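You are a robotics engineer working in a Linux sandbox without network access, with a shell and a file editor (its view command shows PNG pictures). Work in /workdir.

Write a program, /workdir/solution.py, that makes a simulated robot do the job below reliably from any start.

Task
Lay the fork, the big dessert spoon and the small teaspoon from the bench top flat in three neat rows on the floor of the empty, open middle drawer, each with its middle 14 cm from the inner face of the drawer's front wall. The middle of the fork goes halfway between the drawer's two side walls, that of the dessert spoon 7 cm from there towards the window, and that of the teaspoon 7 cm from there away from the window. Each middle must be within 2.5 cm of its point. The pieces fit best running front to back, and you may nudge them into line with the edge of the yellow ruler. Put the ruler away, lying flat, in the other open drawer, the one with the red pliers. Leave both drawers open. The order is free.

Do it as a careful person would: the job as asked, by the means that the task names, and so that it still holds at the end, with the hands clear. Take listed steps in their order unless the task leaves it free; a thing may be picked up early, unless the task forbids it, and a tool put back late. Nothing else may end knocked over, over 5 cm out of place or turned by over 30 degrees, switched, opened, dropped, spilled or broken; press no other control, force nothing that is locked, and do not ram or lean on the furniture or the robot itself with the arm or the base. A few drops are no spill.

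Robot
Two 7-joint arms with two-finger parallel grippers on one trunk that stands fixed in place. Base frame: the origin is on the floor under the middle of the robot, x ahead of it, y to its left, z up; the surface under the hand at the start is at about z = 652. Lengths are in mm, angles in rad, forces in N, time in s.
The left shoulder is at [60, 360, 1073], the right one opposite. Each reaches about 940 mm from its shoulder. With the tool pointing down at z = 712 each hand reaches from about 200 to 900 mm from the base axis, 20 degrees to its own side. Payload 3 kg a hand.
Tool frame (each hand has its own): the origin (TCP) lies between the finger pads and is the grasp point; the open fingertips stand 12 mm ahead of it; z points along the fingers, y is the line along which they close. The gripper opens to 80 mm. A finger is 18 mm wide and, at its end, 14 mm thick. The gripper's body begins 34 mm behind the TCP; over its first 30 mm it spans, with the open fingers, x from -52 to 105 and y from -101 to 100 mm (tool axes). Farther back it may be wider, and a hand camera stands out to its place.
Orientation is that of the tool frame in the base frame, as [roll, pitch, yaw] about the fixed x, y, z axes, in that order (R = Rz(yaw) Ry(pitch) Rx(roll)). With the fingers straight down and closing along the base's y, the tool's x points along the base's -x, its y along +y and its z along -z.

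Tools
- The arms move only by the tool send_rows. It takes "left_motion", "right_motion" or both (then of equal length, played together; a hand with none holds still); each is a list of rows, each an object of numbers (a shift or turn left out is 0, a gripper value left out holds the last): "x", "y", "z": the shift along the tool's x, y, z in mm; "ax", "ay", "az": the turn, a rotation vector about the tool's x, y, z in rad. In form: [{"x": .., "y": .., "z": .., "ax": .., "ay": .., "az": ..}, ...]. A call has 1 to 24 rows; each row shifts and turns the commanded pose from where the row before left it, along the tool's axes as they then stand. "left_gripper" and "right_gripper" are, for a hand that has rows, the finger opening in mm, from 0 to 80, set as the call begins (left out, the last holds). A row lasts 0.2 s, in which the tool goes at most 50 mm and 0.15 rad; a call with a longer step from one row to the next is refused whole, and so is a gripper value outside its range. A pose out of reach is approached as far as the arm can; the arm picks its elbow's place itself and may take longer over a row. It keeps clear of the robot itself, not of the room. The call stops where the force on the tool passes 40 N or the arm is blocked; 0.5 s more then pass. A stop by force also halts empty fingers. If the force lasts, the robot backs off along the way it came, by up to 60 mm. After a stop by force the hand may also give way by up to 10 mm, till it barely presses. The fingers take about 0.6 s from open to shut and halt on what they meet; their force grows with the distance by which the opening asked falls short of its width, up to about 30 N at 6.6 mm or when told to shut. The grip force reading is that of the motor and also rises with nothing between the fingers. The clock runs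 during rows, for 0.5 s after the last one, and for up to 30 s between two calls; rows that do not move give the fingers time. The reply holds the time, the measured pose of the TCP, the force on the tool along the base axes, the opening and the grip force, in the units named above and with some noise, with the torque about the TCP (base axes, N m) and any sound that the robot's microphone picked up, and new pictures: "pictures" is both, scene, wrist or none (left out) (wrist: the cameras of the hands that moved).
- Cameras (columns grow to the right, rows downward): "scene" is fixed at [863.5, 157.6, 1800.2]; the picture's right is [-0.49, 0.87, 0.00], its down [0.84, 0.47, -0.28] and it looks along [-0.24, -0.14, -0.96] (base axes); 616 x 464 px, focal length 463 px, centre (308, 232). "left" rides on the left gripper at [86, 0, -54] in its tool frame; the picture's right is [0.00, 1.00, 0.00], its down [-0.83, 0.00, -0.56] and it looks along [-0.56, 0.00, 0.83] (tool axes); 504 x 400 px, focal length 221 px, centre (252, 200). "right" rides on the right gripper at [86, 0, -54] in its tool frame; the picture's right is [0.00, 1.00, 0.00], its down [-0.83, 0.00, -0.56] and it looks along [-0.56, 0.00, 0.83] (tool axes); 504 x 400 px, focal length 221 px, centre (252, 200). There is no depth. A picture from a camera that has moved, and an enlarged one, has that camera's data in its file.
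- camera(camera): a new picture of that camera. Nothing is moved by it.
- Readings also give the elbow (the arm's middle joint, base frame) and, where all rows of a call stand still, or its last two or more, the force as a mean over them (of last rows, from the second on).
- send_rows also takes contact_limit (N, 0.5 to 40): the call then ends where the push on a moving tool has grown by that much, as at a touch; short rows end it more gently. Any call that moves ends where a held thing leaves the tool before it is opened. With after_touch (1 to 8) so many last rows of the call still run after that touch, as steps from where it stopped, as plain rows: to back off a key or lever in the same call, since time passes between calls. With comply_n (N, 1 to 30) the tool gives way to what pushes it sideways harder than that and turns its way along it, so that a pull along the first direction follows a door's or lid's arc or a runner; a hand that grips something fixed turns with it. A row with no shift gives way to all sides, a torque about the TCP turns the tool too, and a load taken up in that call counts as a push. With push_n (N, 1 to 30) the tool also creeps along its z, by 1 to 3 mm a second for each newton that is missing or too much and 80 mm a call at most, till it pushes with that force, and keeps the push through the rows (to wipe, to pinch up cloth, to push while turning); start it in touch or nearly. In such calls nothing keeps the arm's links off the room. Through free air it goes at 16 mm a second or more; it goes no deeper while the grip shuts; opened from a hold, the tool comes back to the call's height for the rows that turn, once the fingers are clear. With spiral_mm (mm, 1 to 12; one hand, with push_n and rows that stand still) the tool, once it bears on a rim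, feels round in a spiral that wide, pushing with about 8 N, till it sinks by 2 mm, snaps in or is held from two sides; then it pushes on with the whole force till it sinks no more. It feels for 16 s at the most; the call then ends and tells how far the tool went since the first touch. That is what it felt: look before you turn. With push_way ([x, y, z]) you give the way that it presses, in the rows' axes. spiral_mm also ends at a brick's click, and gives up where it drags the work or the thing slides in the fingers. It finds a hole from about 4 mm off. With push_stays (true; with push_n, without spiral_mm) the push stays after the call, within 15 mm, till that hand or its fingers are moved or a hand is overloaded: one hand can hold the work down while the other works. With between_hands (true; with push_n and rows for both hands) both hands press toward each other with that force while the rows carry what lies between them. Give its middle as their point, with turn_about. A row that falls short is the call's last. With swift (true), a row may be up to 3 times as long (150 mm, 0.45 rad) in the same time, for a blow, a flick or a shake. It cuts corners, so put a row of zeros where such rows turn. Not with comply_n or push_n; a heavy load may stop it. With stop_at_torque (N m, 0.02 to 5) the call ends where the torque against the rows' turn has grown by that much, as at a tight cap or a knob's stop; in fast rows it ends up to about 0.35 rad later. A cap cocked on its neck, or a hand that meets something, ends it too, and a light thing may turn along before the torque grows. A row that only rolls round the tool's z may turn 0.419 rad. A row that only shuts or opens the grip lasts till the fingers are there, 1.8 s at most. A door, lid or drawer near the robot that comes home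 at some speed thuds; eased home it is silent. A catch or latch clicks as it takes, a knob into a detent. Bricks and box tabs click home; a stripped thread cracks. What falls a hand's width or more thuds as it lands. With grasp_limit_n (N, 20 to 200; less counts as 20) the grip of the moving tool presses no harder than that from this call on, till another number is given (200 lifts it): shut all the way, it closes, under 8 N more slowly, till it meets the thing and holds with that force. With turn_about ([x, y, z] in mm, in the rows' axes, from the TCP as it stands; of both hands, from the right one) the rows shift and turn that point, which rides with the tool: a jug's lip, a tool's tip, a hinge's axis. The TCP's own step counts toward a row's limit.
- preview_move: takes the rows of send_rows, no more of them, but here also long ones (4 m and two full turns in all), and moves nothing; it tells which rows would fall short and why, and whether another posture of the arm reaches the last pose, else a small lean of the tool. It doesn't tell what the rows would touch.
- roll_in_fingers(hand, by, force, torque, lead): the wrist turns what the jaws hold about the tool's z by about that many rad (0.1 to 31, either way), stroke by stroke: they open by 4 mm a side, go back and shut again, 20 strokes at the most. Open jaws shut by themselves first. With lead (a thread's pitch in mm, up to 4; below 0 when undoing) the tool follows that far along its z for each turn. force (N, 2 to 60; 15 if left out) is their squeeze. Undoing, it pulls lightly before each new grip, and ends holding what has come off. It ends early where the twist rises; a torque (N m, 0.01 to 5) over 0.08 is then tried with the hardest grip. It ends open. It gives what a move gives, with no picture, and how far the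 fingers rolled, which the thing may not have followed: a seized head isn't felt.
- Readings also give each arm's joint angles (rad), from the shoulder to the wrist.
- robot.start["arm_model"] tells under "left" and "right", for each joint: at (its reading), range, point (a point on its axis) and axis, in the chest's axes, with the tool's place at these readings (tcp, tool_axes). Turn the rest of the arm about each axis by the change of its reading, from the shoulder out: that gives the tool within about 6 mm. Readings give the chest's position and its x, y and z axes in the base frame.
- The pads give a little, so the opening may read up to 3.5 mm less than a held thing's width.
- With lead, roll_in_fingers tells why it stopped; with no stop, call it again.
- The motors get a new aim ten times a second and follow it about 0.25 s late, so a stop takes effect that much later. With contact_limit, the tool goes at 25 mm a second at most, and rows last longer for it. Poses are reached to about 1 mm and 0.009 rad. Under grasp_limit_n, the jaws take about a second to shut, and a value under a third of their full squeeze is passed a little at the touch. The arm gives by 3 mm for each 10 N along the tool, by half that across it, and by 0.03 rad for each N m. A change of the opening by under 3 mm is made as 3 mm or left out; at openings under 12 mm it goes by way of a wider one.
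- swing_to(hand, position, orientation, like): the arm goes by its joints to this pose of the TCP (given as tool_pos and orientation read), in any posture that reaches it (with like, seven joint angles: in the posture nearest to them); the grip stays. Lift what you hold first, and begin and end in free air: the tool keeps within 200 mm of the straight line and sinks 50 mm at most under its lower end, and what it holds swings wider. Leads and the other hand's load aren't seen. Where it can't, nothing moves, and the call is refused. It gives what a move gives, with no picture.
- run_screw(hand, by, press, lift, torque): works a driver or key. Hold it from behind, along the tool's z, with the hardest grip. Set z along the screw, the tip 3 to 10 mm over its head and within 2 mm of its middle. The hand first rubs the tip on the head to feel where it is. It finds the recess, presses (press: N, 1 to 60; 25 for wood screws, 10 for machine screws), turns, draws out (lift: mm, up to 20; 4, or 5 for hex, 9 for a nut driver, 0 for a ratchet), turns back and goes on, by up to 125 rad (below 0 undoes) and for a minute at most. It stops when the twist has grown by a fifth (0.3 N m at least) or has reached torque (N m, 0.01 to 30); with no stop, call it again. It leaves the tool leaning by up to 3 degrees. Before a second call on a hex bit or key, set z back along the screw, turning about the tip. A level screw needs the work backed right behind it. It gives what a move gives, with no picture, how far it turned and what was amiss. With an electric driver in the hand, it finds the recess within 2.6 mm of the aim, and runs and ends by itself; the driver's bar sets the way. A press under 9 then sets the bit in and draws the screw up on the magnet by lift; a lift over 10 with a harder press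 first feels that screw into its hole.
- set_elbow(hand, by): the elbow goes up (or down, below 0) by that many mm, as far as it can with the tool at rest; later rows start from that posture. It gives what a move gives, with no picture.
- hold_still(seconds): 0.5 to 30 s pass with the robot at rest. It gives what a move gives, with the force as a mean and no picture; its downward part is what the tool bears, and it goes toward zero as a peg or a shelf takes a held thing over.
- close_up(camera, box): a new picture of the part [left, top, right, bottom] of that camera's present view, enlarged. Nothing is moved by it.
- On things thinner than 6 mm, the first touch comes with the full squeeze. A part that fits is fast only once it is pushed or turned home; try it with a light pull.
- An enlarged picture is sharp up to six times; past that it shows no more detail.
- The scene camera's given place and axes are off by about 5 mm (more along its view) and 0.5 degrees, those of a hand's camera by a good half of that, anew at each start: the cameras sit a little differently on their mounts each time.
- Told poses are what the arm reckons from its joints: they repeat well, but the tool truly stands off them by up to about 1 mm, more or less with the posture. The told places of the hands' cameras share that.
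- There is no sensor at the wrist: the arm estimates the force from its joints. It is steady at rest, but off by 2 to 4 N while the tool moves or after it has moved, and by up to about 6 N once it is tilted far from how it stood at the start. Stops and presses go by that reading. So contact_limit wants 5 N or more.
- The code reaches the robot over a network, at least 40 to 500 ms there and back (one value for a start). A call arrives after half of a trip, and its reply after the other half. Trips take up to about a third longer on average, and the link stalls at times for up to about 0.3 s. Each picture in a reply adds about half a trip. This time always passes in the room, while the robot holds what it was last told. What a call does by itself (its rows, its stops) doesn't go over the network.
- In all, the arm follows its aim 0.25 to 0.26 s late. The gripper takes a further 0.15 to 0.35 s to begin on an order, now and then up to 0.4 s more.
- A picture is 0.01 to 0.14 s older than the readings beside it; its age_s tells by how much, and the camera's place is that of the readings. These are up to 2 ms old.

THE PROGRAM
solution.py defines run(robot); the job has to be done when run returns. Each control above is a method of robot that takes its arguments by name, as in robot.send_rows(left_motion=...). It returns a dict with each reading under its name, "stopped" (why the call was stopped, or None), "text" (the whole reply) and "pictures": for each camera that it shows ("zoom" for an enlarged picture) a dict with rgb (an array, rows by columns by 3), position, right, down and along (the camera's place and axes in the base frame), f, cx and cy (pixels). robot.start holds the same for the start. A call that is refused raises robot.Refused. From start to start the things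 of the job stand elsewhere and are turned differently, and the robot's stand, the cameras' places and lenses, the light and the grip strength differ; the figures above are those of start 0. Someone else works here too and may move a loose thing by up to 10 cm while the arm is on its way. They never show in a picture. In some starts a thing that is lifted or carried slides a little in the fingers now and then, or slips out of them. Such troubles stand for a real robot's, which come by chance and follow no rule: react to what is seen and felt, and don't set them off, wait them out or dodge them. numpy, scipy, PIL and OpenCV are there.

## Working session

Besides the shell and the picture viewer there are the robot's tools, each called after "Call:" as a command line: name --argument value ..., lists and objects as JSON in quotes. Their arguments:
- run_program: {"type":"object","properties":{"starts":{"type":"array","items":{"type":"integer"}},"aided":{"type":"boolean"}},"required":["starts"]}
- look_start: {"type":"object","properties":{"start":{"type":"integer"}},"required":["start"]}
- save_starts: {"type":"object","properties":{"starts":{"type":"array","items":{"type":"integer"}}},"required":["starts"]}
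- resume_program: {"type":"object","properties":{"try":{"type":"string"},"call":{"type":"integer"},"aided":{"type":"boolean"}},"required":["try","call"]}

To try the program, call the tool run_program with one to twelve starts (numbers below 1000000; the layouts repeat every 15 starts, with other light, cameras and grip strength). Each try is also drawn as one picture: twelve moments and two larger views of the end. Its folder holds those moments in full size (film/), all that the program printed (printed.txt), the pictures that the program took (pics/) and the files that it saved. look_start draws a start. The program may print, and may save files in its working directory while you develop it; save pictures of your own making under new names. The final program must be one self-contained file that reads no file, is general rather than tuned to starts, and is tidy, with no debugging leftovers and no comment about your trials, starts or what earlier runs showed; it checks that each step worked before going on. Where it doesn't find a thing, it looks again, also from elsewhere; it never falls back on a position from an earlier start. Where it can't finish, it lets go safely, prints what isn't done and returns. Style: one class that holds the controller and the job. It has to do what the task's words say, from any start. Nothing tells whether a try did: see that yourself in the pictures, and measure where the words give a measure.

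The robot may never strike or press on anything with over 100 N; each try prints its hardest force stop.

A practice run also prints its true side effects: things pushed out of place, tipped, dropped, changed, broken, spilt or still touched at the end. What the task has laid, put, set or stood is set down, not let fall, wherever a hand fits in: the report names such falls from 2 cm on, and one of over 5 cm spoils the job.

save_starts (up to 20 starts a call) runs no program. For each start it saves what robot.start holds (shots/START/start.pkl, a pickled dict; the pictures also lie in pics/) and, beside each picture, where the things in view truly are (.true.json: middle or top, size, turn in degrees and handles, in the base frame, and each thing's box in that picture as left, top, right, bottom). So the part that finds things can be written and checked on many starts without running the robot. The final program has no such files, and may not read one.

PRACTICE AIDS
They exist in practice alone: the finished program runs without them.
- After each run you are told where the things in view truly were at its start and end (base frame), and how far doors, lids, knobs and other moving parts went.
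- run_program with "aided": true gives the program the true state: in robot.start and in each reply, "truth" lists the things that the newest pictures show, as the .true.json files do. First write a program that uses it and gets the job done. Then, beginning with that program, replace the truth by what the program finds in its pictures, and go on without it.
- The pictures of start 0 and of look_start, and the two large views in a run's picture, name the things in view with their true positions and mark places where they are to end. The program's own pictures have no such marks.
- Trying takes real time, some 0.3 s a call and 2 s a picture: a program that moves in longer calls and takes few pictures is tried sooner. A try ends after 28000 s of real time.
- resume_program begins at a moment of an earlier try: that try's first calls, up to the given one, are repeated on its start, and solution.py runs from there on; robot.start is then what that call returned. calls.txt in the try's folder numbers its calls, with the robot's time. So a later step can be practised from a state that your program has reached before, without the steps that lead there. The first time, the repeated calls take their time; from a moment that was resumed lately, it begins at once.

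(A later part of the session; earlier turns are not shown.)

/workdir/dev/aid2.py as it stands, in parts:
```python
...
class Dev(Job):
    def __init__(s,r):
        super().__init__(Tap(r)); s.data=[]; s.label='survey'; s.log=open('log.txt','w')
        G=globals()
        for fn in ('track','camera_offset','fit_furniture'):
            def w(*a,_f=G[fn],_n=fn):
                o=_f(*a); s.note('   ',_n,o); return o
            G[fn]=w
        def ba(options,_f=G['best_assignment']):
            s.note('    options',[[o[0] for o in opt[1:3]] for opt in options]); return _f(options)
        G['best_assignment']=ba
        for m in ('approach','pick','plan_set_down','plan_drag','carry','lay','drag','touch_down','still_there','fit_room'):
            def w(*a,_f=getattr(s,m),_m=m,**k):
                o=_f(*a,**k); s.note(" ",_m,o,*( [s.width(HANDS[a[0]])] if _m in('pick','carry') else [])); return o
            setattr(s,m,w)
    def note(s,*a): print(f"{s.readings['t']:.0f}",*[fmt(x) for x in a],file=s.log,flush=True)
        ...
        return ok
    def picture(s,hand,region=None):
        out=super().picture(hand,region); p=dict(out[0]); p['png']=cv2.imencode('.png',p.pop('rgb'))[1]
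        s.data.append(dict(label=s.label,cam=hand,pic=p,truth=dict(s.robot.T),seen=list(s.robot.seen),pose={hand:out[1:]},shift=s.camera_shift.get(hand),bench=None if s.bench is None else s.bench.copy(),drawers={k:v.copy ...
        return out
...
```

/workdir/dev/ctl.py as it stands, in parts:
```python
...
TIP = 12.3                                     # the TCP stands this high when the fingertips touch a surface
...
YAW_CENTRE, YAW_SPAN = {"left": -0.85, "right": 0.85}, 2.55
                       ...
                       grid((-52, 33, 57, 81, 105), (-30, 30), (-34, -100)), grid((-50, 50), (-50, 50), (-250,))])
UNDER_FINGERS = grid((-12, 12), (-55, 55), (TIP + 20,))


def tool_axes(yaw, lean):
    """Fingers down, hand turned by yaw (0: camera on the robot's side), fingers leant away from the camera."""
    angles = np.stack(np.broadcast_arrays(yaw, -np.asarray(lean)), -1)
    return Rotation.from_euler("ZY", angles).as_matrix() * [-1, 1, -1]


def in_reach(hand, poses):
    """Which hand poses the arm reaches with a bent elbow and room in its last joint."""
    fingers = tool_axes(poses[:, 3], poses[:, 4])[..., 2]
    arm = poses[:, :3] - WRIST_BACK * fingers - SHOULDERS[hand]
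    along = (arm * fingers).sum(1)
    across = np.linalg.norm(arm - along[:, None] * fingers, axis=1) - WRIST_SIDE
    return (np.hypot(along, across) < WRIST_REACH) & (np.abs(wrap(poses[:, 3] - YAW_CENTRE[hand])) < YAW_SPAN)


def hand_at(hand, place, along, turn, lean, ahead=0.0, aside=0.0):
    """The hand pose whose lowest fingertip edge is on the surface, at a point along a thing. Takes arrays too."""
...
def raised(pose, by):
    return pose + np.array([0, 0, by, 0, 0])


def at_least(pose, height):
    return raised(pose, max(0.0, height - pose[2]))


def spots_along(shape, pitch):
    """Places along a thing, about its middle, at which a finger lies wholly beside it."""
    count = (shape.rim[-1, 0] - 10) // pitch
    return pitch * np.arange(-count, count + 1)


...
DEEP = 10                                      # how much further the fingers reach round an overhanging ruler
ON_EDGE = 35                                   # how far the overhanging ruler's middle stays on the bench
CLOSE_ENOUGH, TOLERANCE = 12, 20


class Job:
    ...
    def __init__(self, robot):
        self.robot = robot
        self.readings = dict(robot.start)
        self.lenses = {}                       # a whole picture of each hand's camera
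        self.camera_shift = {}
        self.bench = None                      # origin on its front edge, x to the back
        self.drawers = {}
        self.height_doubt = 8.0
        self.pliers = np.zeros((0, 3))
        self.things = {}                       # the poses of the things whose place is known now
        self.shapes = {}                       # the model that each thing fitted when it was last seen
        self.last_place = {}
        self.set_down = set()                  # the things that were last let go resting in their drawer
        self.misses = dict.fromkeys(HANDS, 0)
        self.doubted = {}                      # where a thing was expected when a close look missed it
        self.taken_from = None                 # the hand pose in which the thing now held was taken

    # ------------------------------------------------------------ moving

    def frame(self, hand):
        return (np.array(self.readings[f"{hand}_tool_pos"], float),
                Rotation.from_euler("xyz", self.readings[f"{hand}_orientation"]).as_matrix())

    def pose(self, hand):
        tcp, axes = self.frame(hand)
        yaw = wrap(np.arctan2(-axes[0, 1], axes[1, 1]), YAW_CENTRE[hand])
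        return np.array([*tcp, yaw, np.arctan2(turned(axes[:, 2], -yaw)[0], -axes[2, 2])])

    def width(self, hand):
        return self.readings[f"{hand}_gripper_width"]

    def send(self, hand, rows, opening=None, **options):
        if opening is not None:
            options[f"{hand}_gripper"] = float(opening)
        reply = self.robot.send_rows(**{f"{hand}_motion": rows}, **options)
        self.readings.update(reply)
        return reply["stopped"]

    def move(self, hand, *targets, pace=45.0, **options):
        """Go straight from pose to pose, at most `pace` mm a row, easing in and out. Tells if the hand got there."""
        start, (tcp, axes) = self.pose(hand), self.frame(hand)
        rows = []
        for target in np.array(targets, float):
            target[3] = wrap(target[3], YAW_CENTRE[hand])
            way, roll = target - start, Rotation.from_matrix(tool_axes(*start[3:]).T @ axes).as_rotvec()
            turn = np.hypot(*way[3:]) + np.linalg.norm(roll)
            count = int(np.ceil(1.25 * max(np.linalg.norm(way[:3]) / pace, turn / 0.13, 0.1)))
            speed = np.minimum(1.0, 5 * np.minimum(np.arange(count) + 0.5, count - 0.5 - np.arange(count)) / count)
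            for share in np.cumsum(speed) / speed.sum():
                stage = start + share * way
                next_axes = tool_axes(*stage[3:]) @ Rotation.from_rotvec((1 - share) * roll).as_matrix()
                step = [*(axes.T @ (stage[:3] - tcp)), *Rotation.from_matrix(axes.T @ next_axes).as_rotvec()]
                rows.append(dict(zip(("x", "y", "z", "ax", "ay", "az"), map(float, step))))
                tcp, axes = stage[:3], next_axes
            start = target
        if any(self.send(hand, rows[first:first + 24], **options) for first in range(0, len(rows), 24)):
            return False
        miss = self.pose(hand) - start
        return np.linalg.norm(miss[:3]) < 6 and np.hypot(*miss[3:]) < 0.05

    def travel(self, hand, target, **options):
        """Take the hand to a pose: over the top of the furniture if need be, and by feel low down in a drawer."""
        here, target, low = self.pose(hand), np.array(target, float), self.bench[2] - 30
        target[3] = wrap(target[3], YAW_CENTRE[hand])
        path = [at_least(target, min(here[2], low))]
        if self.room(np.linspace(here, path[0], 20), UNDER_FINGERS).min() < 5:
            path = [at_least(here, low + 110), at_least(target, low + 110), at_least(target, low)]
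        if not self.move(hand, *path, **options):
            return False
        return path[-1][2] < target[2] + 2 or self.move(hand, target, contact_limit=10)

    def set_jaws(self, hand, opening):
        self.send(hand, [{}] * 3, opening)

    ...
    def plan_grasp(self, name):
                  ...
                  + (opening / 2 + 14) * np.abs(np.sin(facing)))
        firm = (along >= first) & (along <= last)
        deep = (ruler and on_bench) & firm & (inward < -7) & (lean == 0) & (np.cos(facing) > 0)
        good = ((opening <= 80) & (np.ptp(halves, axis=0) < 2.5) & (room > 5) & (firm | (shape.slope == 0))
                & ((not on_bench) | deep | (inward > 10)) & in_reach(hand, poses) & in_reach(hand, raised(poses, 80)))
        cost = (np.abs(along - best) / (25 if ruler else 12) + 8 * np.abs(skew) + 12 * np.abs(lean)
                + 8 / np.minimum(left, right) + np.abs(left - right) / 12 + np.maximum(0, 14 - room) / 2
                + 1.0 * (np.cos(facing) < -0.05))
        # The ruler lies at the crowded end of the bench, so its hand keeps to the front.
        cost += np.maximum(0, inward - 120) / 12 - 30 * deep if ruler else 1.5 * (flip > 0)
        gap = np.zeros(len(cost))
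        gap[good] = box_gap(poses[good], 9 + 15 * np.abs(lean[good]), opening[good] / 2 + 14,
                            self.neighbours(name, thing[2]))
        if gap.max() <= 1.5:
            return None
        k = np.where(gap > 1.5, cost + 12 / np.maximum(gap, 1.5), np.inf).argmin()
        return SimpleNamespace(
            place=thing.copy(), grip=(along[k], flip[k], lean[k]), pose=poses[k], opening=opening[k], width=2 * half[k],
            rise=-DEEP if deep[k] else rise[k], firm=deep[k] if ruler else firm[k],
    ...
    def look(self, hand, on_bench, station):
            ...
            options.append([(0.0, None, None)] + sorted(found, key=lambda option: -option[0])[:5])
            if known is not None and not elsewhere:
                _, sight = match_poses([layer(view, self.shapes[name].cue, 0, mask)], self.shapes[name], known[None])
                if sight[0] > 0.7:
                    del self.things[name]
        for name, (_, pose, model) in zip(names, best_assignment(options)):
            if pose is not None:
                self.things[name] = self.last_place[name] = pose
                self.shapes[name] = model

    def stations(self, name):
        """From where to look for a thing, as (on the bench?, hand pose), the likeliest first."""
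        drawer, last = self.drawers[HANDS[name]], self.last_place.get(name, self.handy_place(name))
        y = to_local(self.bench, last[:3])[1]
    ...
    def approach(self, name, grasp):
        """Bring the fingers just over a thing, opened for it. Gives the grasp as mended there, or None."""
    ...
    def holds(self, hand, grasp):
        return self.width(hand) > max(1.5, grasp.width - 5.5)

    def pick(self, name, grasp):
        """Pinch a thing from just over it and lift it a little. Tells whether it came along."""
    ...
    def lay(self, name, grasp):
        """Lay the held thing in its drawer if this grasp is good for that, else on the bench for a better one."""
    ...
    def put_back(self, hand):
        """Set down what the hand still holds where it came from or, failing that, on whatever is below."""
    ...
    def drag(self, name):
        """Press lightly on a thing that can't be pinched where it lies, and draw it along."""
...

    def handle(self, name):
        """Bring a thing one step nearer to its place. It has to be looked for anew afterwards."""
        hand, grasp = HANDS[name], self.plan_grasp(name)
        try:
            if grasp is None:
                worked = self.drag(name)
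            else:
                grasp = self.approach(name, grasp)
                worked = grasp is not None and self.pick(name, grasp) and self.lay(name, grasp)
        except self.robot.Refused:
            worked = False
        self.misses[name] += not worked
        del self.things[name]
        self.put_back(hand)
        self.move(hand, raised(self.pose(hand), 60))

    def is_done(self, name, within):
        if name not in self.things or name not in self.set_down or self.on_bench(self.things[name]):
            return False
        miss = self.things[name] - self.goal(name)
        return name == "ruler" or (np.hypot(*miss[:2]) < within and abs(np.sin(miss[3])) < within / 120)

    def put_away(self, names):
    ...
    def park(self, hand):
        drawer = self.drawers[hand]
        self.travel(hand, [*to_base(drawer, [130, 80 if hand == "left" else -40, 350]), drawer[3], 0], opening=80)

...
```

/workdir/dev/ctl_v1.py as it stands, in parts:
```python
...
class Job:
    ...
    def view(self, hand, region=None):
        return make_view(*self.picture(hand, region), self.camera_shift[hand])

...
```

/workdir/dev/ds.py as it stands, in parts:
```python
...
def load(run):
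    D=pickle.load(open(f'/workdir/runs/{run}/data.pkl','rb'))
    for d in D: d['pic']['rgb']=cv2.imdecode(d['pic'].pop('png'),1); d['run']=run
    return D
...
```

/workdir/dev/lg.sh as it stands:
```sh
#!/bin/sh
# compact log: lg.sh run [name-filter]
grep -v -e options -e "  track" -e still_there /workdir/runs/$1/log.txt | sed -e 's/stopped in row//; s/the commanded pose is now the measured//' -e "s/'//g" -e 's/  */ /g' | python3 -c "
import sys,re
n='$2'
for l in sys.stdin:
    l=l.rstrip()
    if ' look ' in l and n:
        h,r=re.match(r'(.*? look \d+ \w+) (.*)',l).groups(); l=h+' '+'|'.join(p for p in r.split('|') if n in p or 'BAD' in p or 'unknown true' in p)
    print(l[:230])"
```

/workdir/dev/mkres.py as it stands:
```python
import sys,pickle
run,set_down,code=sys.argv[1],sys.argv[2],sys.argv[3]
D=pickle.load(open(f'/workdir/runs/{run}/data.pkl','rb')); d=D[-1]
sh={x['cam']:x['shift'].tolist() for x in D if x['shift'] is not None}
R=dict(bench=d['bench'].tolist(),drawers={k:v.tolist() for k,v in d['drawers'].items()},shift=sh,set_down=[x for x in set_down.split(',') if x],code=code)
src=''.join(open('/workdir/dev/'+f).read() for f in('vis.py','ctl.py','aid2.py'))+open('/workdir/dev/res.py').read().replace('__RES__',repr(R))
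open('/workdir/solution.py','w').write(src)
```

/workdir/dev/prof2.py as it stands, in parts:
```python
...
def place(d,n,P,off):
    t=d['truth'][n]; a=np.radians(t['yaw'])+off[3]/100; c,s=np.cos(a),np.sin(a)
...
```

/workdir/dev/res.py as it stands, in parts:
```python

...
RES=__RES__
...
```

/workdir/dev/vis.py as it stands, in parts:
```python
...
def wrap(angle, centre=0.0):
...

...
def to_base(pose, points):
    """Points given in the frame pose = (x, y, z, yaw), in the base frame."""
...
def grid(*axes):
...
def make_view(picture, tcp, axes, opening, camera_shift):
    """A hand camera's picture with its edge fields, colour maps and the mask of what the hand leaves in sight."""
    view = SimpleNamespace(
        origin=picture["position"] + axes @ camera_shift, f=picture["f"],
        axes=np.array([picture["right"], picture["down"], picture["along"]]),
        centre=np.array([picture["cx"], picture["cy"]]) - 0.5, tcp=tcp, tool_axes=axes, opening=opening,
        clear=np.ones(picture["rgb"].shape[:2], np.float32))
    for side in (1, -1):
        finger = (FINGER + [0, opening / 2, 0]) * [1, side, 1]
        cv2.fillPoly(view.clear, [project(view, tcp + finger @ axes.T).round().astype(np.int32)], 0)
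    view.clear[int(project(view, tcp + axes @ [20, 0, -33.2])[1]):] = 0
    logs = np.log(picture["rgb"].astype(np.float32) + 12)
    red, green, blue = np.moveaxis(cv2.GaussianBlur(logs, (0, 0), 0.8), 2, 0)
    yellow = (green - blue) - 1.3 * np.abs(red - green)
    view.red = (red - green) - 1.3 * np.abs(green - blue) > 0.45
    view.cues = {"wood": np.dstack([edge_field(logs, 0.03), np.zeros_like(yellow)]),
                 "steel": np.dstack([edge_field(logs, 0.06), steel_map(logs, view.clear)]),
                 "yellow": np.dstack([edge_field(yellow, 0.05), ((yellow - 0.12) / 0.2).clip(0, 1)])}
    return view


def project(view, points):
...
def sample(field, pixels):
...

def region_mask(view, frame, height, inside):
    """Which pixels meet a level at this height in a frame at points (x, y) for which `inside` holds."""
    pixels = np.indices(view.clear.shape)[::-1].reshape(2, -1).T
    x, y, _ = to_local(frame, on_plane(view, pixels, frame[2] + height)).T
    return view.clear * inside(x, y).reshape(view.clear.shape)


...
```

View /workdir/start0/pics/000_scene.png

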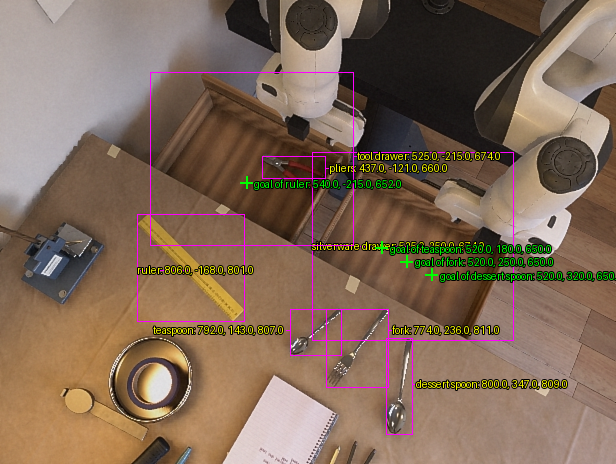

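```bash
cd /workdir/dev && cp ctl.py ctl_v3.py && cp vis.py vis_v3.py && python - <<'EOF'
import re
v=open('vis.py').read()
v=v.replace('''    view.red = (red - green) - 1.3 * np.abs(green - blue) > 0.45
''','''    view.red, view.light = (red - green) - 1.3 * np.abs(green - blue) > 0.45, logs[..., :2].mean(2)
''')
v=v.replace('''def region_mask(view''','''def shows_scale(view, pose):
    """Whether the ruler lies printed side up: its ticks and figures then make darker stripes all along it."""
    spots = to_base(pose, grid(np.arange(-130, 130, 0.5), np.arange(-11, 12), [3])).reshape(13, -1, 3)
    across = sample(view.light, project(view, spots)).reshape(13, 40, -1).mean(1)
    return np.ptp(np.median(across - across.mean(1, keepdims=True), axis=0)) > 0.09


def region_mask(view''',1)
open('vis.py','w').write(v)

c=open('ctl.py').read()
old=c[c.index('    def move(self, hand, *targets'):c.index('    def travel(self')]
new='''    def follow(self, hand, frames, **options):
        """Take the hand through these frames (TCP, axes), one a row. Tells if it got to the last."""
        steps = [step_between(*pair) for pair in zip([self.frame(hand)] + frames, frames)]
        rows = [dict(zip(("x", "y", "z", "ax", "ay", "az"), map(float, step))) for step in steps]
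        if any(self.send(hand, rows[first:first + 24], **options) for first in range(0, len(rows), 24)):
            return False
        miss = step_between(self.frame(hand), frames[-1])
        return np.linalg.norm(miss[:3]) < 6 and np.linalg.norm(miss[3:]) < 0.05

    def move(self, hand, *targets, pace=45.0, **options):
        """Go straight from one hand pose to the next, at most `pace` mm a row."""
        start, frames = self.pose(hand), []
        roll = step_between((start[:3], tool_axes(*start[3:])), self.frame(hand))[3:]
        for target in np.array(targets, float):
            target[3] = wrap(target[3], YAW_CENTRE[hand])
            way = target - start
            for share in eased(np.linalg.norm(way[:3]) / pace, np.hypot(*way[3:]) + np.linalg.norm(roll)):
                stage = start + share * way
                frames.append((stage[:3], tool_axes(*stage[3:]) @ Rotation.from_rotvec((1 - share) * roll).as_matrix()))
            start, roll = target, np.zeros(3)
        return self.follow(hand, frames, **options)

    def steer(self, hand, point, wanted, pace=45.0, **options):
        """Go straight to a point and turn the shortest way to any tool axes."""
        tcp, axes = self.frame(hand)
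        turn = step_between((tcp, axes), (point, wanted))[3:]
        shares = eased(np.linalg.norm(point - tcp) / pace, np.linalg.norm(turn))
        return self.follow(hand, [(tcp + share * (point - tcp), axes @ Rotation.from_rotvec(share * turn).as_matrix())
                                  for share in shares], **options)

'''
c=c.replace(old,new)
c=c.replace('''def in_reach(hand''','''def step_between(frame, other):
    """The shift and the turn that lead from one frame (TCP, axes) to another, in the first one's axes."""
    return np.r_[frame[1].T @ (other[0] - frame[0]), Rotation.from_matrix(frame[1].T @ other[1]).as_rotvec()]


def eased(rows, turn):
    """The shares of a way that are done after each row, for one that takes so many rows at full pace and this turn."""
    count = int(np.ceil(1.25 * max(rows, turn / 0.13, 0.1)))
    speed = np.minimum(1.0, 5 * np.minimum(np.arange(count) + 0.5, count - 0.5 - np.arange(count)) / count)
    return np.cumsum(speed) / speed.sum()


def in_reach(hand''',1)
open('ctl.py','w').write(c)
EOF
python - <<'EOF'
import pickle
s=pickle.load(open('/workdir/shots/0/start.pkl','rb'))
for j in s['arm_model']['left']['joints'] if 'joints' in s['arm_model']['left'] else [s['arm_model']['left']]: print(j)
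EOF
```

```text
{'at': [0.01745, -0.21502, 0.07592, 2.49111, 0.02112, 0.86516, 0.07802], 'range': [[-2.86234, 2.86234], [-1.72788, 1.72788], [-2.86234, 2.86234], [0.10472, 3.03687], [-2.86234, 2.86234], [-0.57596, 3.12414], [-3.64774, 2.07694]], 'point': [[60.0, 360.0, 0.0], [60.0, 360.0, 0.0], [-7.4, 361.2, 308.7], [72.8, 353.5, 326.3], [417.4, 324.8, 140.0], [417.4, 324.8, 140.0], [505.1, 318.0, 33.0]], 'axis': [[0.0, 0.0, -1.0], [0.0175, 0.9998, 0.0], [0.2134, -0.0037, -0.977], [0.0916, 0.9957, 0.0162], [-0.7588, 0.0592, 0.6486], [0.0779, 0.997, 0.0001], [0.0002, -0.0001, 1.0]], 'slides': [False, False, False, False, False, False, False], 'tcp': [505.1, 318.0, -67.0], 'tool_axes': [[-1.0, -0.0001, 0.0002], [-0.0001, 1.0, 0.0001], [-0.0002, 0.0001, -1.0]]}
```

```bash
cd /workdir/dev && python - <<'EOF'
c=open('ctl.py').read()
c=c.replace('''CLOSE_ENOUGH, TOLERANCE = 12, 20
''','''HANDOVER = (138, 0, 210, 2.05)                 # the ruler's pose over its drawer while it is passed between the hands
CLOSE_ENOUGH, TOLERANCE = 12, 20
''')
c=c.replace('''        self.taken_from = None                 # the hand pose in which the thing now held was taken
''','''        self.taken_from = None                 # the hand pose in which the thing now held was taken
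        self.face_down = False                 # whether the ruler has landed on its printed side after a slip
        self.turn_overs = 0
''')
c=c.replace('''        # The ruler lies at the crowded end of the bench, so its hand keeps to the front.
        cost += np.maximum(0, inward - 120) / 12 - 30 * deep if ruler else 1.5 * (flip > 0)
''','''        if not ruler:
            cost += 1.5 * (flip > 0)
        elif on_bench:                         # it lies at the crowded end of the bench, so its hand keeps to the front
            cost += np.maximum(0, inward - 120) / 12 - 30 * deep
        else:                                  # the camera points away from the other hand
            cost += 2.0 * (np.sin(facing) < -0.5)
''')
c=c.replace('''                self.shapes[name] = model

''','''                self.shapes[name] = model
                if name == "ruler" and name in self.set_down and self.misses[name] and self.turn_overs < 2:
                    self.face_down = not shows_scale(view, pose)

''')
c=c.replace('''    def handle(self, name):
''','''    def turn_over(self, grasp):
        """Lift the ruler for the left hand to take it by one end and roll it over in the right one's open fingers."""
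        drawer = self.drawers["right"]
        high = np.array([*to_base(drawer, HANDOVER[:3]), drawer[3] + HANDOVER[3]])
        end, short = to_base(high, [(141, 0, 1.5), (220, 0, 1.5)])
        level = tool_axes(high[3], -np.pi / 2)
        before, after = (level @ Rotation.from_euler("z", roll).as_matrix() for roll in (np.pi / 2, -np.pi / 2))
        high[3] += np.pi * (np.cos(high[3] - grasp.place[3]) < 0)
        try:
            ready = self.steer("left", short + [0, 0, 60], before, opening=80) and self.steer("left", short, before)
            grasp = self.approach("ruler", grasp) if ready else None
            if grasp is None or not self.pick("ruler", grasp):
                return False
            held = hand_at("right", high, *grasp.grip)
            if not (self.move("right", at_least(grasp.pose, held[2] - 90), held) and self.steer("left", end, before)):
                return False
            self.set_jaws("left", 0)
            if not self.holds("right", grasp) or self.width("left") < 1:
                return False
            self.set_jaws("right", 80)
            if self.steer("left", end, level) and self.steer("left", end, after):
                self.face_down, self.turn_overs = False, self.turn_overs + 1
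            self.move("right", raised(held, -DEEP))
            self.set_jaws("right", 0)
            self.set_jaws("left", 80)
            return self.steer("left", short, self.frame("left")[1]) and self.lay("ruler", grasp)
        finally:
            self.set_jaws("left", 80)
            self.steer("left", short, self.frame("left")[1])
            self.put_back("right")
            self.steer("left", short + [0, 0, 60], level)
            self.park("left")

    def handle(self, name):
''')
c=c.replace('''                worked = self.drag(name)
            else:
''','''                worked = self.drag(name)
            elif name == "ruler" and self.face_down and name in self.set_down:
                worked = self.turn_over(grasp)
            else:
''')
c=c.replace('''        return name == "ruler" or (np.hypot(*miss[:2]) < within and abs(np.sin(miss[3])) < within / 120)
''','''        if name == "ruler":
            return not self.face_down
        return np.hypot(*miss[:2]) < within and abs(np.sin(miss[3])) < within / 120
''')
open('ctl.py','w').write(c)
a=open('aid2.py').read()
a=a.replace("'still_there','fit_room'):","'still_there','fit_room','turn_over'):")
a=a.replace("    def picture(s,hand,region=None):","""    def steer(s,hand,*t,**o):
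        ok=super().steer(hand,*t,**o); s.note('  steer',ok,s.frame(hand)[0],s.readings[hand+'_joint angles'],s.readings[hand+'_elbow'],s.width('left'),s.width('right'),s.readings['left_contact_force']); return ok
    def picture(s,hand,region=None):""")
a=a.replace("for fn in ('track','camera_offset','fit_furniture'):","for fn in ('track','camera_offset','fit_furniture','shows_scale'):")
open('aid2.py','w').write(a)
EOF
python mkres.py 020_start33 "fork,dessert spoon,teaspoon" "j.misses['ruler']=1; j.set_down.add('ruler'); j.last_place['ruler']=j.goal('ruler'); j.put_away(['ruler']); j.park('right')"
```

```text
(no output)
```

Call:
resume_program --try "020_start33" --call 132 --aided true

```text
start 33: the program ran to its end; ended at 330 s after 39 calls; force stops 0; side effects: none; picture: runs/021_start33/film.png
truly, at the start (base frame, mm): fork middle [776.0, 142.0, 811.0], turned -10.0 degrees; silverware drawer inside top [540.0, 150.0, 652.0], turned -90.0 degrees; dessert spoon middle [763.0, 270.0, 809.0], turned 15.0 degrees; teaspoon middle [737.0, 56.0, 807.0], turned -20.0 degrees; ruler middle [774.0, -385.0, 801.0], turned -68.0 degrees; tool drawer inside top [540.0, -315.0, 652.0], turned -90.0 degrees; silverware drawer middle [525.0, 150.0, 674.0], slid to 330.0 (shut 0.0, open 330.0); small letter stamp middle [965.0, 253.0, 803.0], turned -96.0 degrees; tool drawer middle [525.0, -315.0, 674.0], slid to 330.0 (shut 0.0, open 330.0)
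truly, at the end (base frame, mm): fork middle [528.0, 149.0, 663.0], turned 0.0 degrees; silverware drawer inside top [540.0, 150.0, 652.0], turned -90.0 degrees; dessert spoon middle [525.0, 219.0, 661.0], turned 0.0 degrees; teaspoon middle [520.0, 80.0, 659.0], turned 0.0 degrees; ruler middle [520.0, -318.0, 653.0], turned 90.0 degrees; tool drawer inside top [540.0, -315.0, 652.0], turned -90.0 degrees; tool drawer middle [525.0, -315.0, 674.0], slid to 330.0 (shut 0.0, open 330.0); silverware drawer middle [525.0, 150.0, 674.0], slid to 330.0 (shut 0.0, open 330.0); pliers middle [437.0, -222.0, 660.0], turned -86.0 degrees; punch pin middle [900.0, -510.0, 873.0], slid to 0.0 (shut 0.0, open 16.0); punch lever middle [925.0, -510.0, 1048.0], turned to -0.0 degrees (shut 0.0, open 80.0)
truly, parts that move: silverware drawer slides from 0 (shut) to 330 (open) mm: 330 at the start, 330 to 330 on the way, 330 at the end; tool drawer slides from 0 (shut) to 330 (open) mm: 330 at the start, 330 to 330 on the way, 330 at the end; punch pin slides from 0 (shut) to 16 (open) mm: 0 at the start, 0 to 0 on the way, 0 at the end; punch lever turns from 0 (shut) to 80 (open) degrees: -0 at the start, -0 to -0 on the way, -0 at the end
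```

```bash
cd /workdir && dev/lg.sh 021_start33
```

```text
248 shows_scale False
248 look 0 drawer ruler: [ 517.45 -315.2 652.1 1.57] err 1 3 -0d t180 |
248 ===== ruler
256 steer True [417.2, -120.4, 923.7] [0.49, 0.37, 0.36, 2.44, 2.86, 1.2, -1.6] [209.8, 247.0, 1340.0] 79.9 79.8 [-0.7, 0.7, 0.9]
257 steer True [417.4, -121.1, 864.7] [0.5, 0.55, 0.32, 2.39, 2.82, 1.31, -1.66] [251.0, 226.1, 1301.8] 79.9 79.8 [-0.4, -0.1, 0.9]
265 low 1 ruler: [ 519.7 -315.21 652.1 1.56] err 1 0 -1d t180
267 approach {place: [519.7, -315.21, 652.1, 1.56], grip: [0.0, 0.0, 0.0], pose: [519.7, -315.21, 664.4, 1.56, 0.0], opening: 58.0, width: 34.0, rise: 0.0, firm: False, lift: 32.0}
272 touch_down -0.2
275 pick True 32.8
279 steer True [453.7, -191.1, 863.7] [0.56, 0.67, 0.33, 2.12, 2.85, 1.16, -1.66] [264.9, 201.0, 1270.8] 79.9 32.8 [-1.5, -0.2, 0.5]
288 steer True [453.9, -191.6, 863.4] [0.2, 0.82, 0.68, 2.1, 2.74, 1.06, -0.3] [319.0, 256.0, 1243.1] 2.9 79.5 [-0.3, 0.3, 0.5]
292 steer True [453.8, -191.4, 863.4] [-0.15, 1.17, 1.02, 2.05, 2.61, 0.88, 0.92] [375.0, 338.0, 1158.2] 2.9 79.5 [-0.4, -0.3, 1.2]
298 steer True [417.7, -120.7, 864.1] [-0.34, 1.09, 1.03, 2.32, 2.56, 0.98, 0.9] [367.1, 394.1, 1180.0] 79.9 33.0 [-0.5, -0.3, 0.4]
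298 plan_set_down [519.03, -316.0, 651.9, 1.57]
300 carry True 33.0
305 touch_down -0.1
307 lay True
310 steer True [417.4, -120.4, 864.1] [-0.34, 1.09, 1.03, 2.32, 2.55, 0.98, 0.9] [367.1, 394.1, 1180.0] 79.9 47.0 [-0.8, 0.0, 1.0]
314 steer True [417.7, -120.6, 923.5] [-0.07, 0.56, 0.87, 2.42, 2.76, 1.1, -0.26] [275.9, 312.1, 1314.1] 79.9 47.0 [-0.7, -0.6, 0.9]
320 turn_over True
325 shows_scale True
325 look 2 drawer ruler: [ 517.9 -317.18 651.9 1.58] err 1 2 0d t0 |
```

View /workdir/runs/021_start33/film.png

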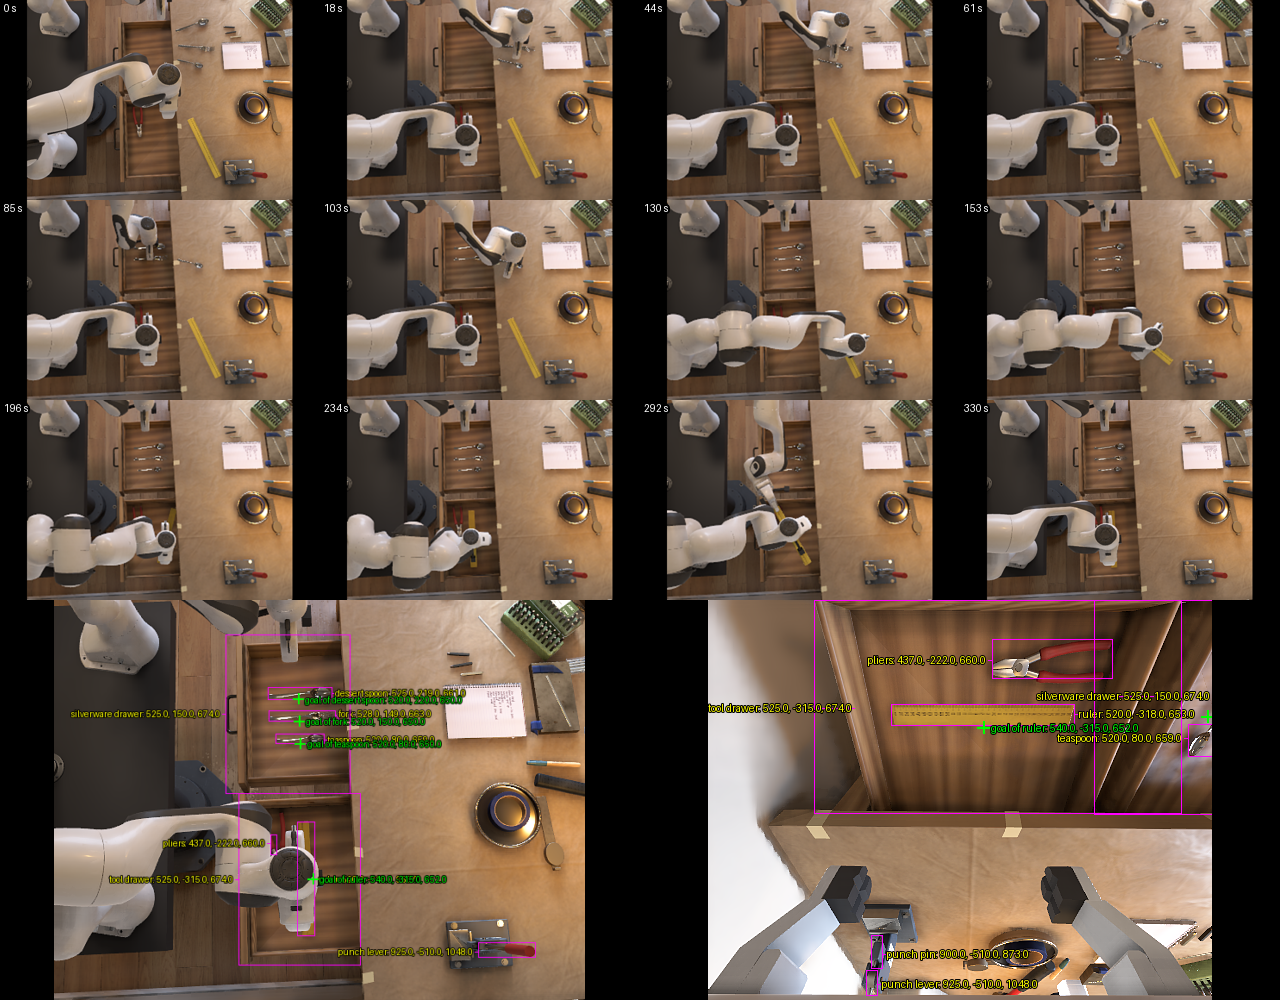

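```bash
cd /workdir && for r in 24 25 26 27 28 29 30 31 32 34 35; do echo $r $(tail -2 runs/020_start$r/calls.txt | head -1) $(grep -m1 "plan_set_down.*-[23]...\., 65" runs/020_start$r/log.txt | cut -c1-80) $(grep "look.*drawer ruler" runs/020_start$r/log.txt | tail -1 | cut -c1-90); done; grep -n "HANDOVER" dev/ctl.py; sed -n '/def turn_over/,/def handle/p' dev/ctl.py
```

```text
24 91 147.9 s camera 148 look 15 drawer ruler: [ 472.78 -314.06 652.3 -1.57] err 1 -1 0d t0 |
25 93 143.5 s camera 143 look 15 drawer ruler: [ 518.41 -312.5 652.5 1.57] err 2 -0 1d t0 |
26 96 174.6 s camera 174 look 17 drawer ruler: [ 518.57 -270.39 652. -1.57] err 2 -0 0d t0 |
27 112 209.8 s camera 209 look 19 drawer ruler: [ 517.93 -220.06 652.4 1.58] err -2 1 1d t0 |
28 103 180.4 s camera 180 look 17 drawer ruler: [ 517.09 -217.26 651.3 -1.56] err -1 -1 1d t0 |
29 96 185.9 s camera 186 look 17 drawer ruler: [ 466.56 -314.89 651.7 -1.58] err 0 1 -1d t0 |
30 96 160.1 s camera 160 look 17 drawer ruler: [ 521.07 -221.61 651.8 1.58] err 2 0 0d t0 |
31 96 149.3 s camera 149 look 17 drawer ruler: [ 518.29 -267.22 652.2 1.58] err 3 -1 0d t0 |
32 140 242.9 s camera 243 look 27 drawer ruler: [ 519.9 -264.46 651.8 -1.56] err -1 0 1d t0 |
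34 96 180.2 s camera 180 look 17 drawer ruler: [ 521.24 -271.67 652.1 -1.57] err -1 -0 0d t0 |
35 91 150.3 s camera 150 look 15 drawer ruler: [ 517.51 -212.41 651.2 1.57] err 2 1 0d t0 |
86:HANDOVER = (138, 0, 210, 2.05)                 # the ruler's pose over its drawer while it is passed between the hands
550:        high = np.array([*to_base(drawer, HANDOVER[:3]), drawer[3] + HANDOVER[3]])
    def turn_over(self, grasp):
        """Lift the ruler for the left hand to take it by one end and roll it over in the right one's open fingers."""
        drawer = self.drawers["right"]
        high = np.array([*to_base(drawer, HANDOVER[:3]), drawer[3] + HANDOVER[3]])
        end, short = to_base(high, [(141, 0, 1.5), (220, 0, 1.5)])
        level = tool_axes(high[3], -np.pi / 2)
        before, after = (level @ Rotation.from_euler("z", roll).as_matrix() for roll in (np.pi / 2, -np.pi / 2))
        high[3] += np.pi * (np.cos(high[3] - grasp.place[3]) < 0)
        try:
            ready = self.steer("left", short + [0, 0, 60], before, opening=80) and self.steer("left", short, before)
            grasp = self.approach("ruler", grasp) if ready else None
            if grasp is None or not self.pick("ruler", grasp):
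                return False
            held = hand_at("right", high, *grasp.grip)
            if not (self.move("right", at_least(grasp.pose, held[2] - 90), held) and self.steer("left", end, before)):
                return False
            self.set_jaws("left", 0)
            if not self.holds("right", grasp) or self.width("left") < 1:
                return False
            self.set_jaws("right", 80)
            if self.steer("left", end, level) and self.steer("left", end, after):
                self.face_down, self.turn_overs = False, self.turn_overs + 1
            self.move("right", raised(held, -DEEP))
            self.set_jaws("right", 0)
            self.set_jaws("left", 80)
            return self.steer("left", short, self.frame("left")[1]) and self.lay("ruler", grasp)
        finally:
            self.set_jaws("left", 80)
            self.steer("left", short, self.frame("left")[1])
            self.put_back("right")
            self.steer("left", short + [0, 0, 60], level)
            self.park("left")

    def handle(self, name):
```

```bash
cd /workdir/dev && python - <<'EOF'
c=open('ctl.py').read()
c=c.replace("HANDOVER = (138, 0, 210, 2.05) ","HANDOVER = (138, 0, 210, 1.75) ")
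old=c[c.index('    def turn_over(self'):c.index('    def handle(self')]
new='''    def roll_over(self, grasp, high, level):
        """Raise the pinched ruler to the waiting left hand, which takes it by one end, rolls it and hands it back."""
        end, held = to_base(high, (141, 0, 1.5)), hand_at("right", facing_like(high, grasp.place), *grasp.grip)
        raised_up = self.move("right", at_least(grasp.pose, held[2] - 90), held) and self.holds("right", grasp)
        if not (raised_up and self.steer("left", end, level @ QUARTER_ROLL)):
            return False
        self.set_jaws("left", 0)
        if self.width("left") < 1:
            return False
        self.set_jaws("right", 80)
        if self.steer("left", end, level) and self.steer("left", end, level @ QUARTER_ROLL.T):
            self.face_down, self.turn_overs = False, self.turn_overs + 1
        self.move("right", raised(held, -DEEP))
        self.set_jaws("right", 0)
        return self.holds("right", grasp)

    def turn_over(self, grasp):
        """Lay the ruler printed side up again, with the left hand's help."""
        drawer = self.drawers["right"]
        high = np.array([*to_base(drawer, HANDOVER[:3]), drawer[3] + HANDOVER[3]])
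        (waiting, above), level = to_base(high, [(220, 0, 1.5), (220, 0, 60)]), tool_axes(high[3], -np.pi / 2)
        ready = all(self.steer("left", point, level @ QUARTER_ROLL, opening=80) for point in (above, waiting))
        grasp = self.approach("ruler", grasp) if ready else None
        worked = grasp is not None and self.pick("ruler", grasp) and self.roll_over(grasp, high, level)
        self.set_jaws("left", 80)
        self.steer("left", waiting, self.frame("left")[1])
        worked = worked and self.lay("ruler", grasp)
        self.put_back("right")
        self.steer("left", above, level)
        self.park("left")
        return worked

'''
c=c.replace(old,new)
c=c.replace('''def spots_along(''','''def facing_like(place, other):
    """The same place for a thing whose ends are alike, turned by half a turn if that is nearer to the other's yaw."""
    return place + [0, 0, 0, np.pi * (np.cos(place[3] - other[3]) < 0)]


def spots_along(''',1)
c=c.replace('''UNDER_FINGERS = grid((-12, 12), (-55, 55), (TIP + 20,))
''','''UNDER_FINGERS = grid((-12, 12), (-55, 55), (TIP + 20,))
QUARTER_ROLL = Rotation.from_euler("z", np.pi / 2).as_matrix()
''')
open('ctl.py','w').write(c)
EOF
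python mkres.py 020_start27 "fork,dessert spoon,teaspoon,ruler" "j.misses['ruler']=1; j.face_down=True; j.things['ruler']=np.array([517.93,-220.06,652.4,1.58]); j.put_away(['ruler']); j.park('right')"
```

```text
(no output)
```

Call:
resume_program --try "020_start27" --call 112 --aided true

```text
start 27: the program ran to its end; ended at 444 s after 98 calls; force stops 0; side effects: ruler was dropped, not set down; ruler was let fall 7 cm into its place; picture: runs/022_start27/film.png
truly, at the start (base frame, mm): fork middle [779.0, 212.0, 811.0], turned -10.0 degrees; silverware drawer inside top [540.0, 250.0, 652.0], turned -90.0 degrees; dessert spoon middle [802.0, 338.0, 809.0], turned 15.0 degrees; teaspoon middle [796.0, 125.0, 807.0], turned -20.0 degrees; ruler middle [761.0, -106.0, 801.0], turned 65.0 degrees; tool drawer inside top [540.0, -215.0, 652.0], turned -90.0 degrees; silverware drawer middle [525.0, 250.0, 674.0], slid to 330.0 (shut 0.0, open 330.0); tool drawer middle [525.0, -215.0, 674.0], slid to 330.0 (shut 0.0, open 330.0); pliers middle [437.0, -122.0, 660.0], turned -86.0 degrees
truly, at the end (base frame, mm): fork middle [526.0, 246.0, 663.0], turned 0.0 degrees; silverware drawer inside top [540.0, 250.0, 652.0], turned -90.0 degrees; dessert spoon middle [523.0, 315.0, 661.0], turned -1.0 degrees; teaspoon middle [525.0, 180.0, 659.0], turned 2.0 degrees; ruler middle [519.0, -214.0, 653.0], turned 90.0 degrees; tool drawer inside top [540.0, -215.0, 652.0], turned -90.0 degrees; tool drawer middle [525.0, -215.0, 674.0], slid to 330.0 (shut 0.0, open 330.0); silverware drawer middle [525.0, 250.0, 674.0], slid to 330.0 (shut 0.0, open 330.0); pliers middle [437.0, -122.0, 660.0], turned -86.0 degrees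; punch pin middle [900.0, -410.0, 873.0], slid to 0.0 (shut 0.0, open 16.0); punch lever middle [925.0, -410.0, 1048.0], turned to -0.0 degrees (shut 0.0, open 80.0)
truly, parts that move: silverware drawer slides from 0 (shut) to 330 (open) mm: 330 at the start, 330 to 330 on the way, 330 at the end; tool drawer slides from 0 (shut) to 330 (open) mm: 330 at the start, 330 to 330 on the way, 330 at the end; punch pin slides from 0 (shut) to 16 (open) mm: 0 at the start, 0 to 0 on the way, 0 at the end; punch lever turns from 0 (shut) to 80 (open) degrees: -0 at the start, -0 to -0 on the way, -0 at the end
```

```bash
cd /workdir && dev/lg.sh $(ls runs | tail -1) | cut -c1-170
```

```text
211 ===== ruler
217 steer True [479.8, -2.7, 922.8] [0.3, 0.36, 0.12, 2.44, 2.13, 1.35, -1.3] [236.1, 294.1, 1340.0] 79.9 79.9 [-1.4, 0.5, -4.1]
218 steer True [480.2, -3.3, 862.9] [0.3, 0.54, 0.11, 2.37, 2.12, 1.4, -1.41] [278.9, 281.8, 1301.8] 79.9 79.9 [-3.0, 0.9, -2.4]
226 low 0 ruler: [ 519.43 -220.04 652.4 1.57] err -2 -0 -0d t0
228 approach {place: [519.43, -220.04, 652.4, 1.57], grip: [0.0, 0.0, 0.0], pose: [519.43, -220.04, 664.7, 1.57, 0.0], opening: 58.0, width: 34.0, rise: 0.0, firm: False,
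233 touch_down 0.0
237 pick True 32.8
241 steer True [493.6, -80.7, 864.4] [0.38, 0.61, 0.18, 2.21, 2.24, 1.28, -1.38] [283.9, 254.1, 1285.1] 79.9 32.8 [-1.1, 0.9, -3.3]
250 steer True [494.3, -80.6, 863.9] [0.2, 0.64, 0.36, 2.2, 2.18, 1.2, 0.13] [300.1, 281.1, 1280.1] 2.9 79.9 [-0.4, -0.5, -2.7]
254 steer True [494.2, -80.9, 863.7] [0.02, 0.71, 0.55, 2.18, 2.12, 1.11, 1.66] [317.9, 311.9, 1268.1] 2.9 79.9 [-2.2, 0.1, -3.7]
261 steer True [478.4, -3.3, 864.6] [-0.11, 0.61, 0.51, 2.36, 2.02, 1.22, 1.66] [302.1, 346.0, 1292.1] 79.9 33.1 [-1.9, -0.3, -2.6]
261 plan_set_down [518.73, -219.73, 652.4, 1.57]
263 carry True 33.1
268 touch_down -0.2
271 lay True
275 steer True [480.4, -2.9, 922.5] [-0.01, 0.39, 0.43, 2.43, 2.08, 1.25, 0.22] [251.1, 326.9, 1336.1] 79.9 47.2 [-0.9, -0.5, -2.9]
280 turn_over True
286 shows_scale False
286 look 1 drawer ruler: [ 516.86 -220.65 652.4 -1.58] err -2 1 0d t180 |
286 ===== ruler
292 steer True [480.3, -3.7, 922.5] [0.24, 0.36, 0.18, 2.43, 2.12, 1.33, -1.31] [240.1, 300.0, 1339.0] 79.9 79.9 [-1.8, 1.0, -2.6]
294 steer True [479.5, -2.3, 864.5] [0.24, 0.54, 0.17, 2.37, 2.1, 1.37, -1.41] [282.1, 292.1, 1303.1] 79.9 79.9 [-2.2, 0.2, -3.6]
302 low 2 ruler: [ 517.86 -220.66 652.4 -1.58] err -2 0 0d t180
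304 approach {place: [517.86, -220.66, 652.4, -1.58], grip: [0.0, 3.14, 0.0], pose: [517.86, -220.66, 664.7, 1.56, 0.0], opening: 58.0, width: 34.0, rise: 0.0, firm: Fals
309 touch_down -0.0
312 pick True 32.8
314 STOP 4 (right hand): the held thing left the tool; [518.1, -220.3, 799.5, 1.59, 0.0]
314 MISS [518.1, -220.3, 799.5, 1.59, 0.0] [518.73, -219.73, 874.7, 1.75, 0.0]
316 steer True [479.4, -3.6, 863.6] [0.24, 0.54, 0.17, 2.37, 2.11, 1.37, -1.41] [282.2, 291.0, 1301.9] 79.9 0.0 [-3.1, -0.1, -3.5]
316 PUT_BACK 0.0
320 steer True [480.2, -3.1, 923.2] [0.09, 0.38, 0.34, 2.43, 2.09, 1.28, 0.24] [246.2, 316.0, 1338.2] 79.9 0.0 [-0.9, -0.3, -4.2]
326 turn_over False
331 look 3 drawer ruler: [ 516.45 -218.15 652.4 1.56] err 1 2 -1d t180 |
331 ===== ruler
342 low 4 ruler: [ 517.95 -218.17 652.4 1.57] err 1 0 -0d t180
344 approach {place: [517.95, -218.17, 652.4, 1.57], grip: [0.0, 0.0, 0.0], pose: [517.95, -218.17, 664.7, 1.57, 0.0], opening: 58.0, width: 34.0, rise: 0.0, firm: False,
349 touch_down 0.0
352 pick True 32.8
352 plan_set_down [518.73, -219.73, 652.4, 1.57]
353 carry True 32.8
358 touch_down 0.1
361 lay True
366 shows_scale False
366 look 5 drawer ruler: [ 517.11 -225.35 652.4 -1.57] err -5 1 0d t180 |
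366 ===== ruler
373 steer True [480.5, -3.0, 922.1] [0.32, 0.36, 0.11, 2.44, 2.13, 1.35, -1.3] [235.9, 292.9, 1340.0] 79.9 79.9 [-2.0, 0.4, -3.0]
374 steer True [479.1, -3.1, 864.3] [0.32, 0.53, 0.1, 2.38, 2.13, 1.4, -1.4] [277.0, 281.2, 1304.0] 79.9 79.9 [-0.5, 0.8, -3.0]
382 low 6 ruler: [ 518.61 -225.35 652.4 -1.58] err -5 -1 -0d t180
385 approach {place: [518.61, -225.35, 652.4, -1.58], grip: [0.0, 3.14, 0.0], pose: [518.61, -225.35, 664.7, 1.57, 0.0], opening: 58.0, width: 34.0, rise: 0.0, firm: Fals
389 touch_down 0.0
393 pick True 32.8
396 steer True [494.2, -80.4, 863.7] [0.4, 0.61, 0.17, 2.21, 2.24, 1.28, -1.38] [283.0, 252.1, 1286.0] 79.9 32.8 [-3.1, 0.0, -3.8]
405 steer True [493.9, -80.8, 863.7] [0.21, 0.64, 0.35, 2.2, 2.19, 1.2, 0.14] [298.9, 279.0, 1280.2] 2.9 79.6 [-1.7, 1.0, -2.8]
409 steer True [494.2, -81.2, 864.0] [0.03, 0.7, 0.54, 2.18, 2.13, 1.11, 1.66] [316.1, 310.2, 1270.0] 2.9 79.6 [-1.1, -1.2, -4.8]
416 steer True [479.3, -2.5, 864.0] [-0.1, 0.6, 0.49, 2.36, 2.02, 1.22, 1.66] [301.0, 343.9, 1292.2] 79.9 33.1 [-0.3, -0.8, -4.2]
416 plan_set_down [518.73, -219.73, 652.4, 4.71]
418 carry True 33.1
422 touch_down -0.1
425 lay True
429 steer True [480.3, -3.2, 922.1] [0.0, 0.39, 0.42, 2.43, 2.09, 1.26, 0.22] [251.1, 325.8, 1336.0] 79.9 47.2 [-0.5, 0.0, -4.2]
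435 turn_over True
440 look 7 drawer ruler: [ 517.92 -215.85 652.4 -1.57] err -2 1 0d t0 |
```

```bash
cd /workdir && for r in $(ls runs | grep -E "^(013|014|020|022)"); do python3 - "$r" <<'EOF'
import sys,re
r=sys.argv[1]
L=open(f'/workdir/runs/{r}/log.txt').read().split('\n')
name=None
for i,l in enumerate(L):
    m=re.search(r'===== (.*)',l)
    if m: name=m.group(1)
    if ('STOP' in l and 'left the tool' in l):
        pos=re.findall(r'\[([^\]]*)\]',l)[-1].split(',')[:3]
        nxt=next((x for x in L[i:] if ' look ' in x and re.search(r'(^|\| |r |h )'+name+r': \[',x)),'')
        land=re.search(name+r': \[([^\]]*)\]',nxt); land=land.group(1).split() if land else None
        fin=[x for x in L if ' look ' in x and re.search(name+r': \[',x)]
        fin=re.search(name+r': \[([^\]]*)\]',fin[-1]).group(1).split()
        if land and float(land[2])<700: print(r,l.split()[0],name,'stop',pos,'landed',land,'final',fin[:2])
EOF
done
```

```text
014_start20 86 dessert spoon stop ['576.8', ' 315.3', ' 845.7'] landed ['649.55', '340.49', '652.3', '2.95'] final ['649.14', '340.71']
014_start21 169 ruler stop ['527.6', ' -220.1', ' 844.3'] landed ['611.42', '-195.17', '652.5', '1.44'] final ['601.05', '-194.65']
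020_start28 88 teaspoon stop ['540.1', ' 177.0', ' 843.5'] landed ['608.57', '178.13', '651.5', '0.1'] final ['524.78', '176.32']
020_start33 186 ruler stop ['534.5', ' -367.8', ' 845.0'] landed ['598.79', '-302.97', '651.8', '1.25'] final ['517.56', '-315.88']
022_start27 314 ruler stop ['518.1', ' -220.3', ' 799.5'] landed ['516.45', '-218.15', '652.4', '1.56'] final ['517.92', '-215.85']
```

```bash
cd /workdir && cat dev/vis.py dev/ctl.py > /tmp/s.py && (python -m pyflakes /tmp/s.py 2>&1 | head); awk 'length>120{print FILENAME": "FNR": "length}' dev/vis.py dev/ctl.py; python - <<'EOF'
import ast,re
src=open('/tmp/s.py').read(); t=ast.parse(src)
names=set()
for n in ast.walk(t):
    if isinstance(n,ast.FunctionDef): names.add(n.name)
for n in t.body:
    if isinstance(n,ast.Assign):
        for x in ast.walk(n.targets[0]):
            if isinstance(x,ast.Name): names.add(x.id)
print([n for n in names if len(re.findall(r'\b'+n+r'\b',src))<2]); print(len(src.split('\n')))
EOF
```

```text
python3.13: No module named pyflakes
dev/ctl.py: 279: 124
dev/ctl.py: 645: 124
['__init__']
1007
```

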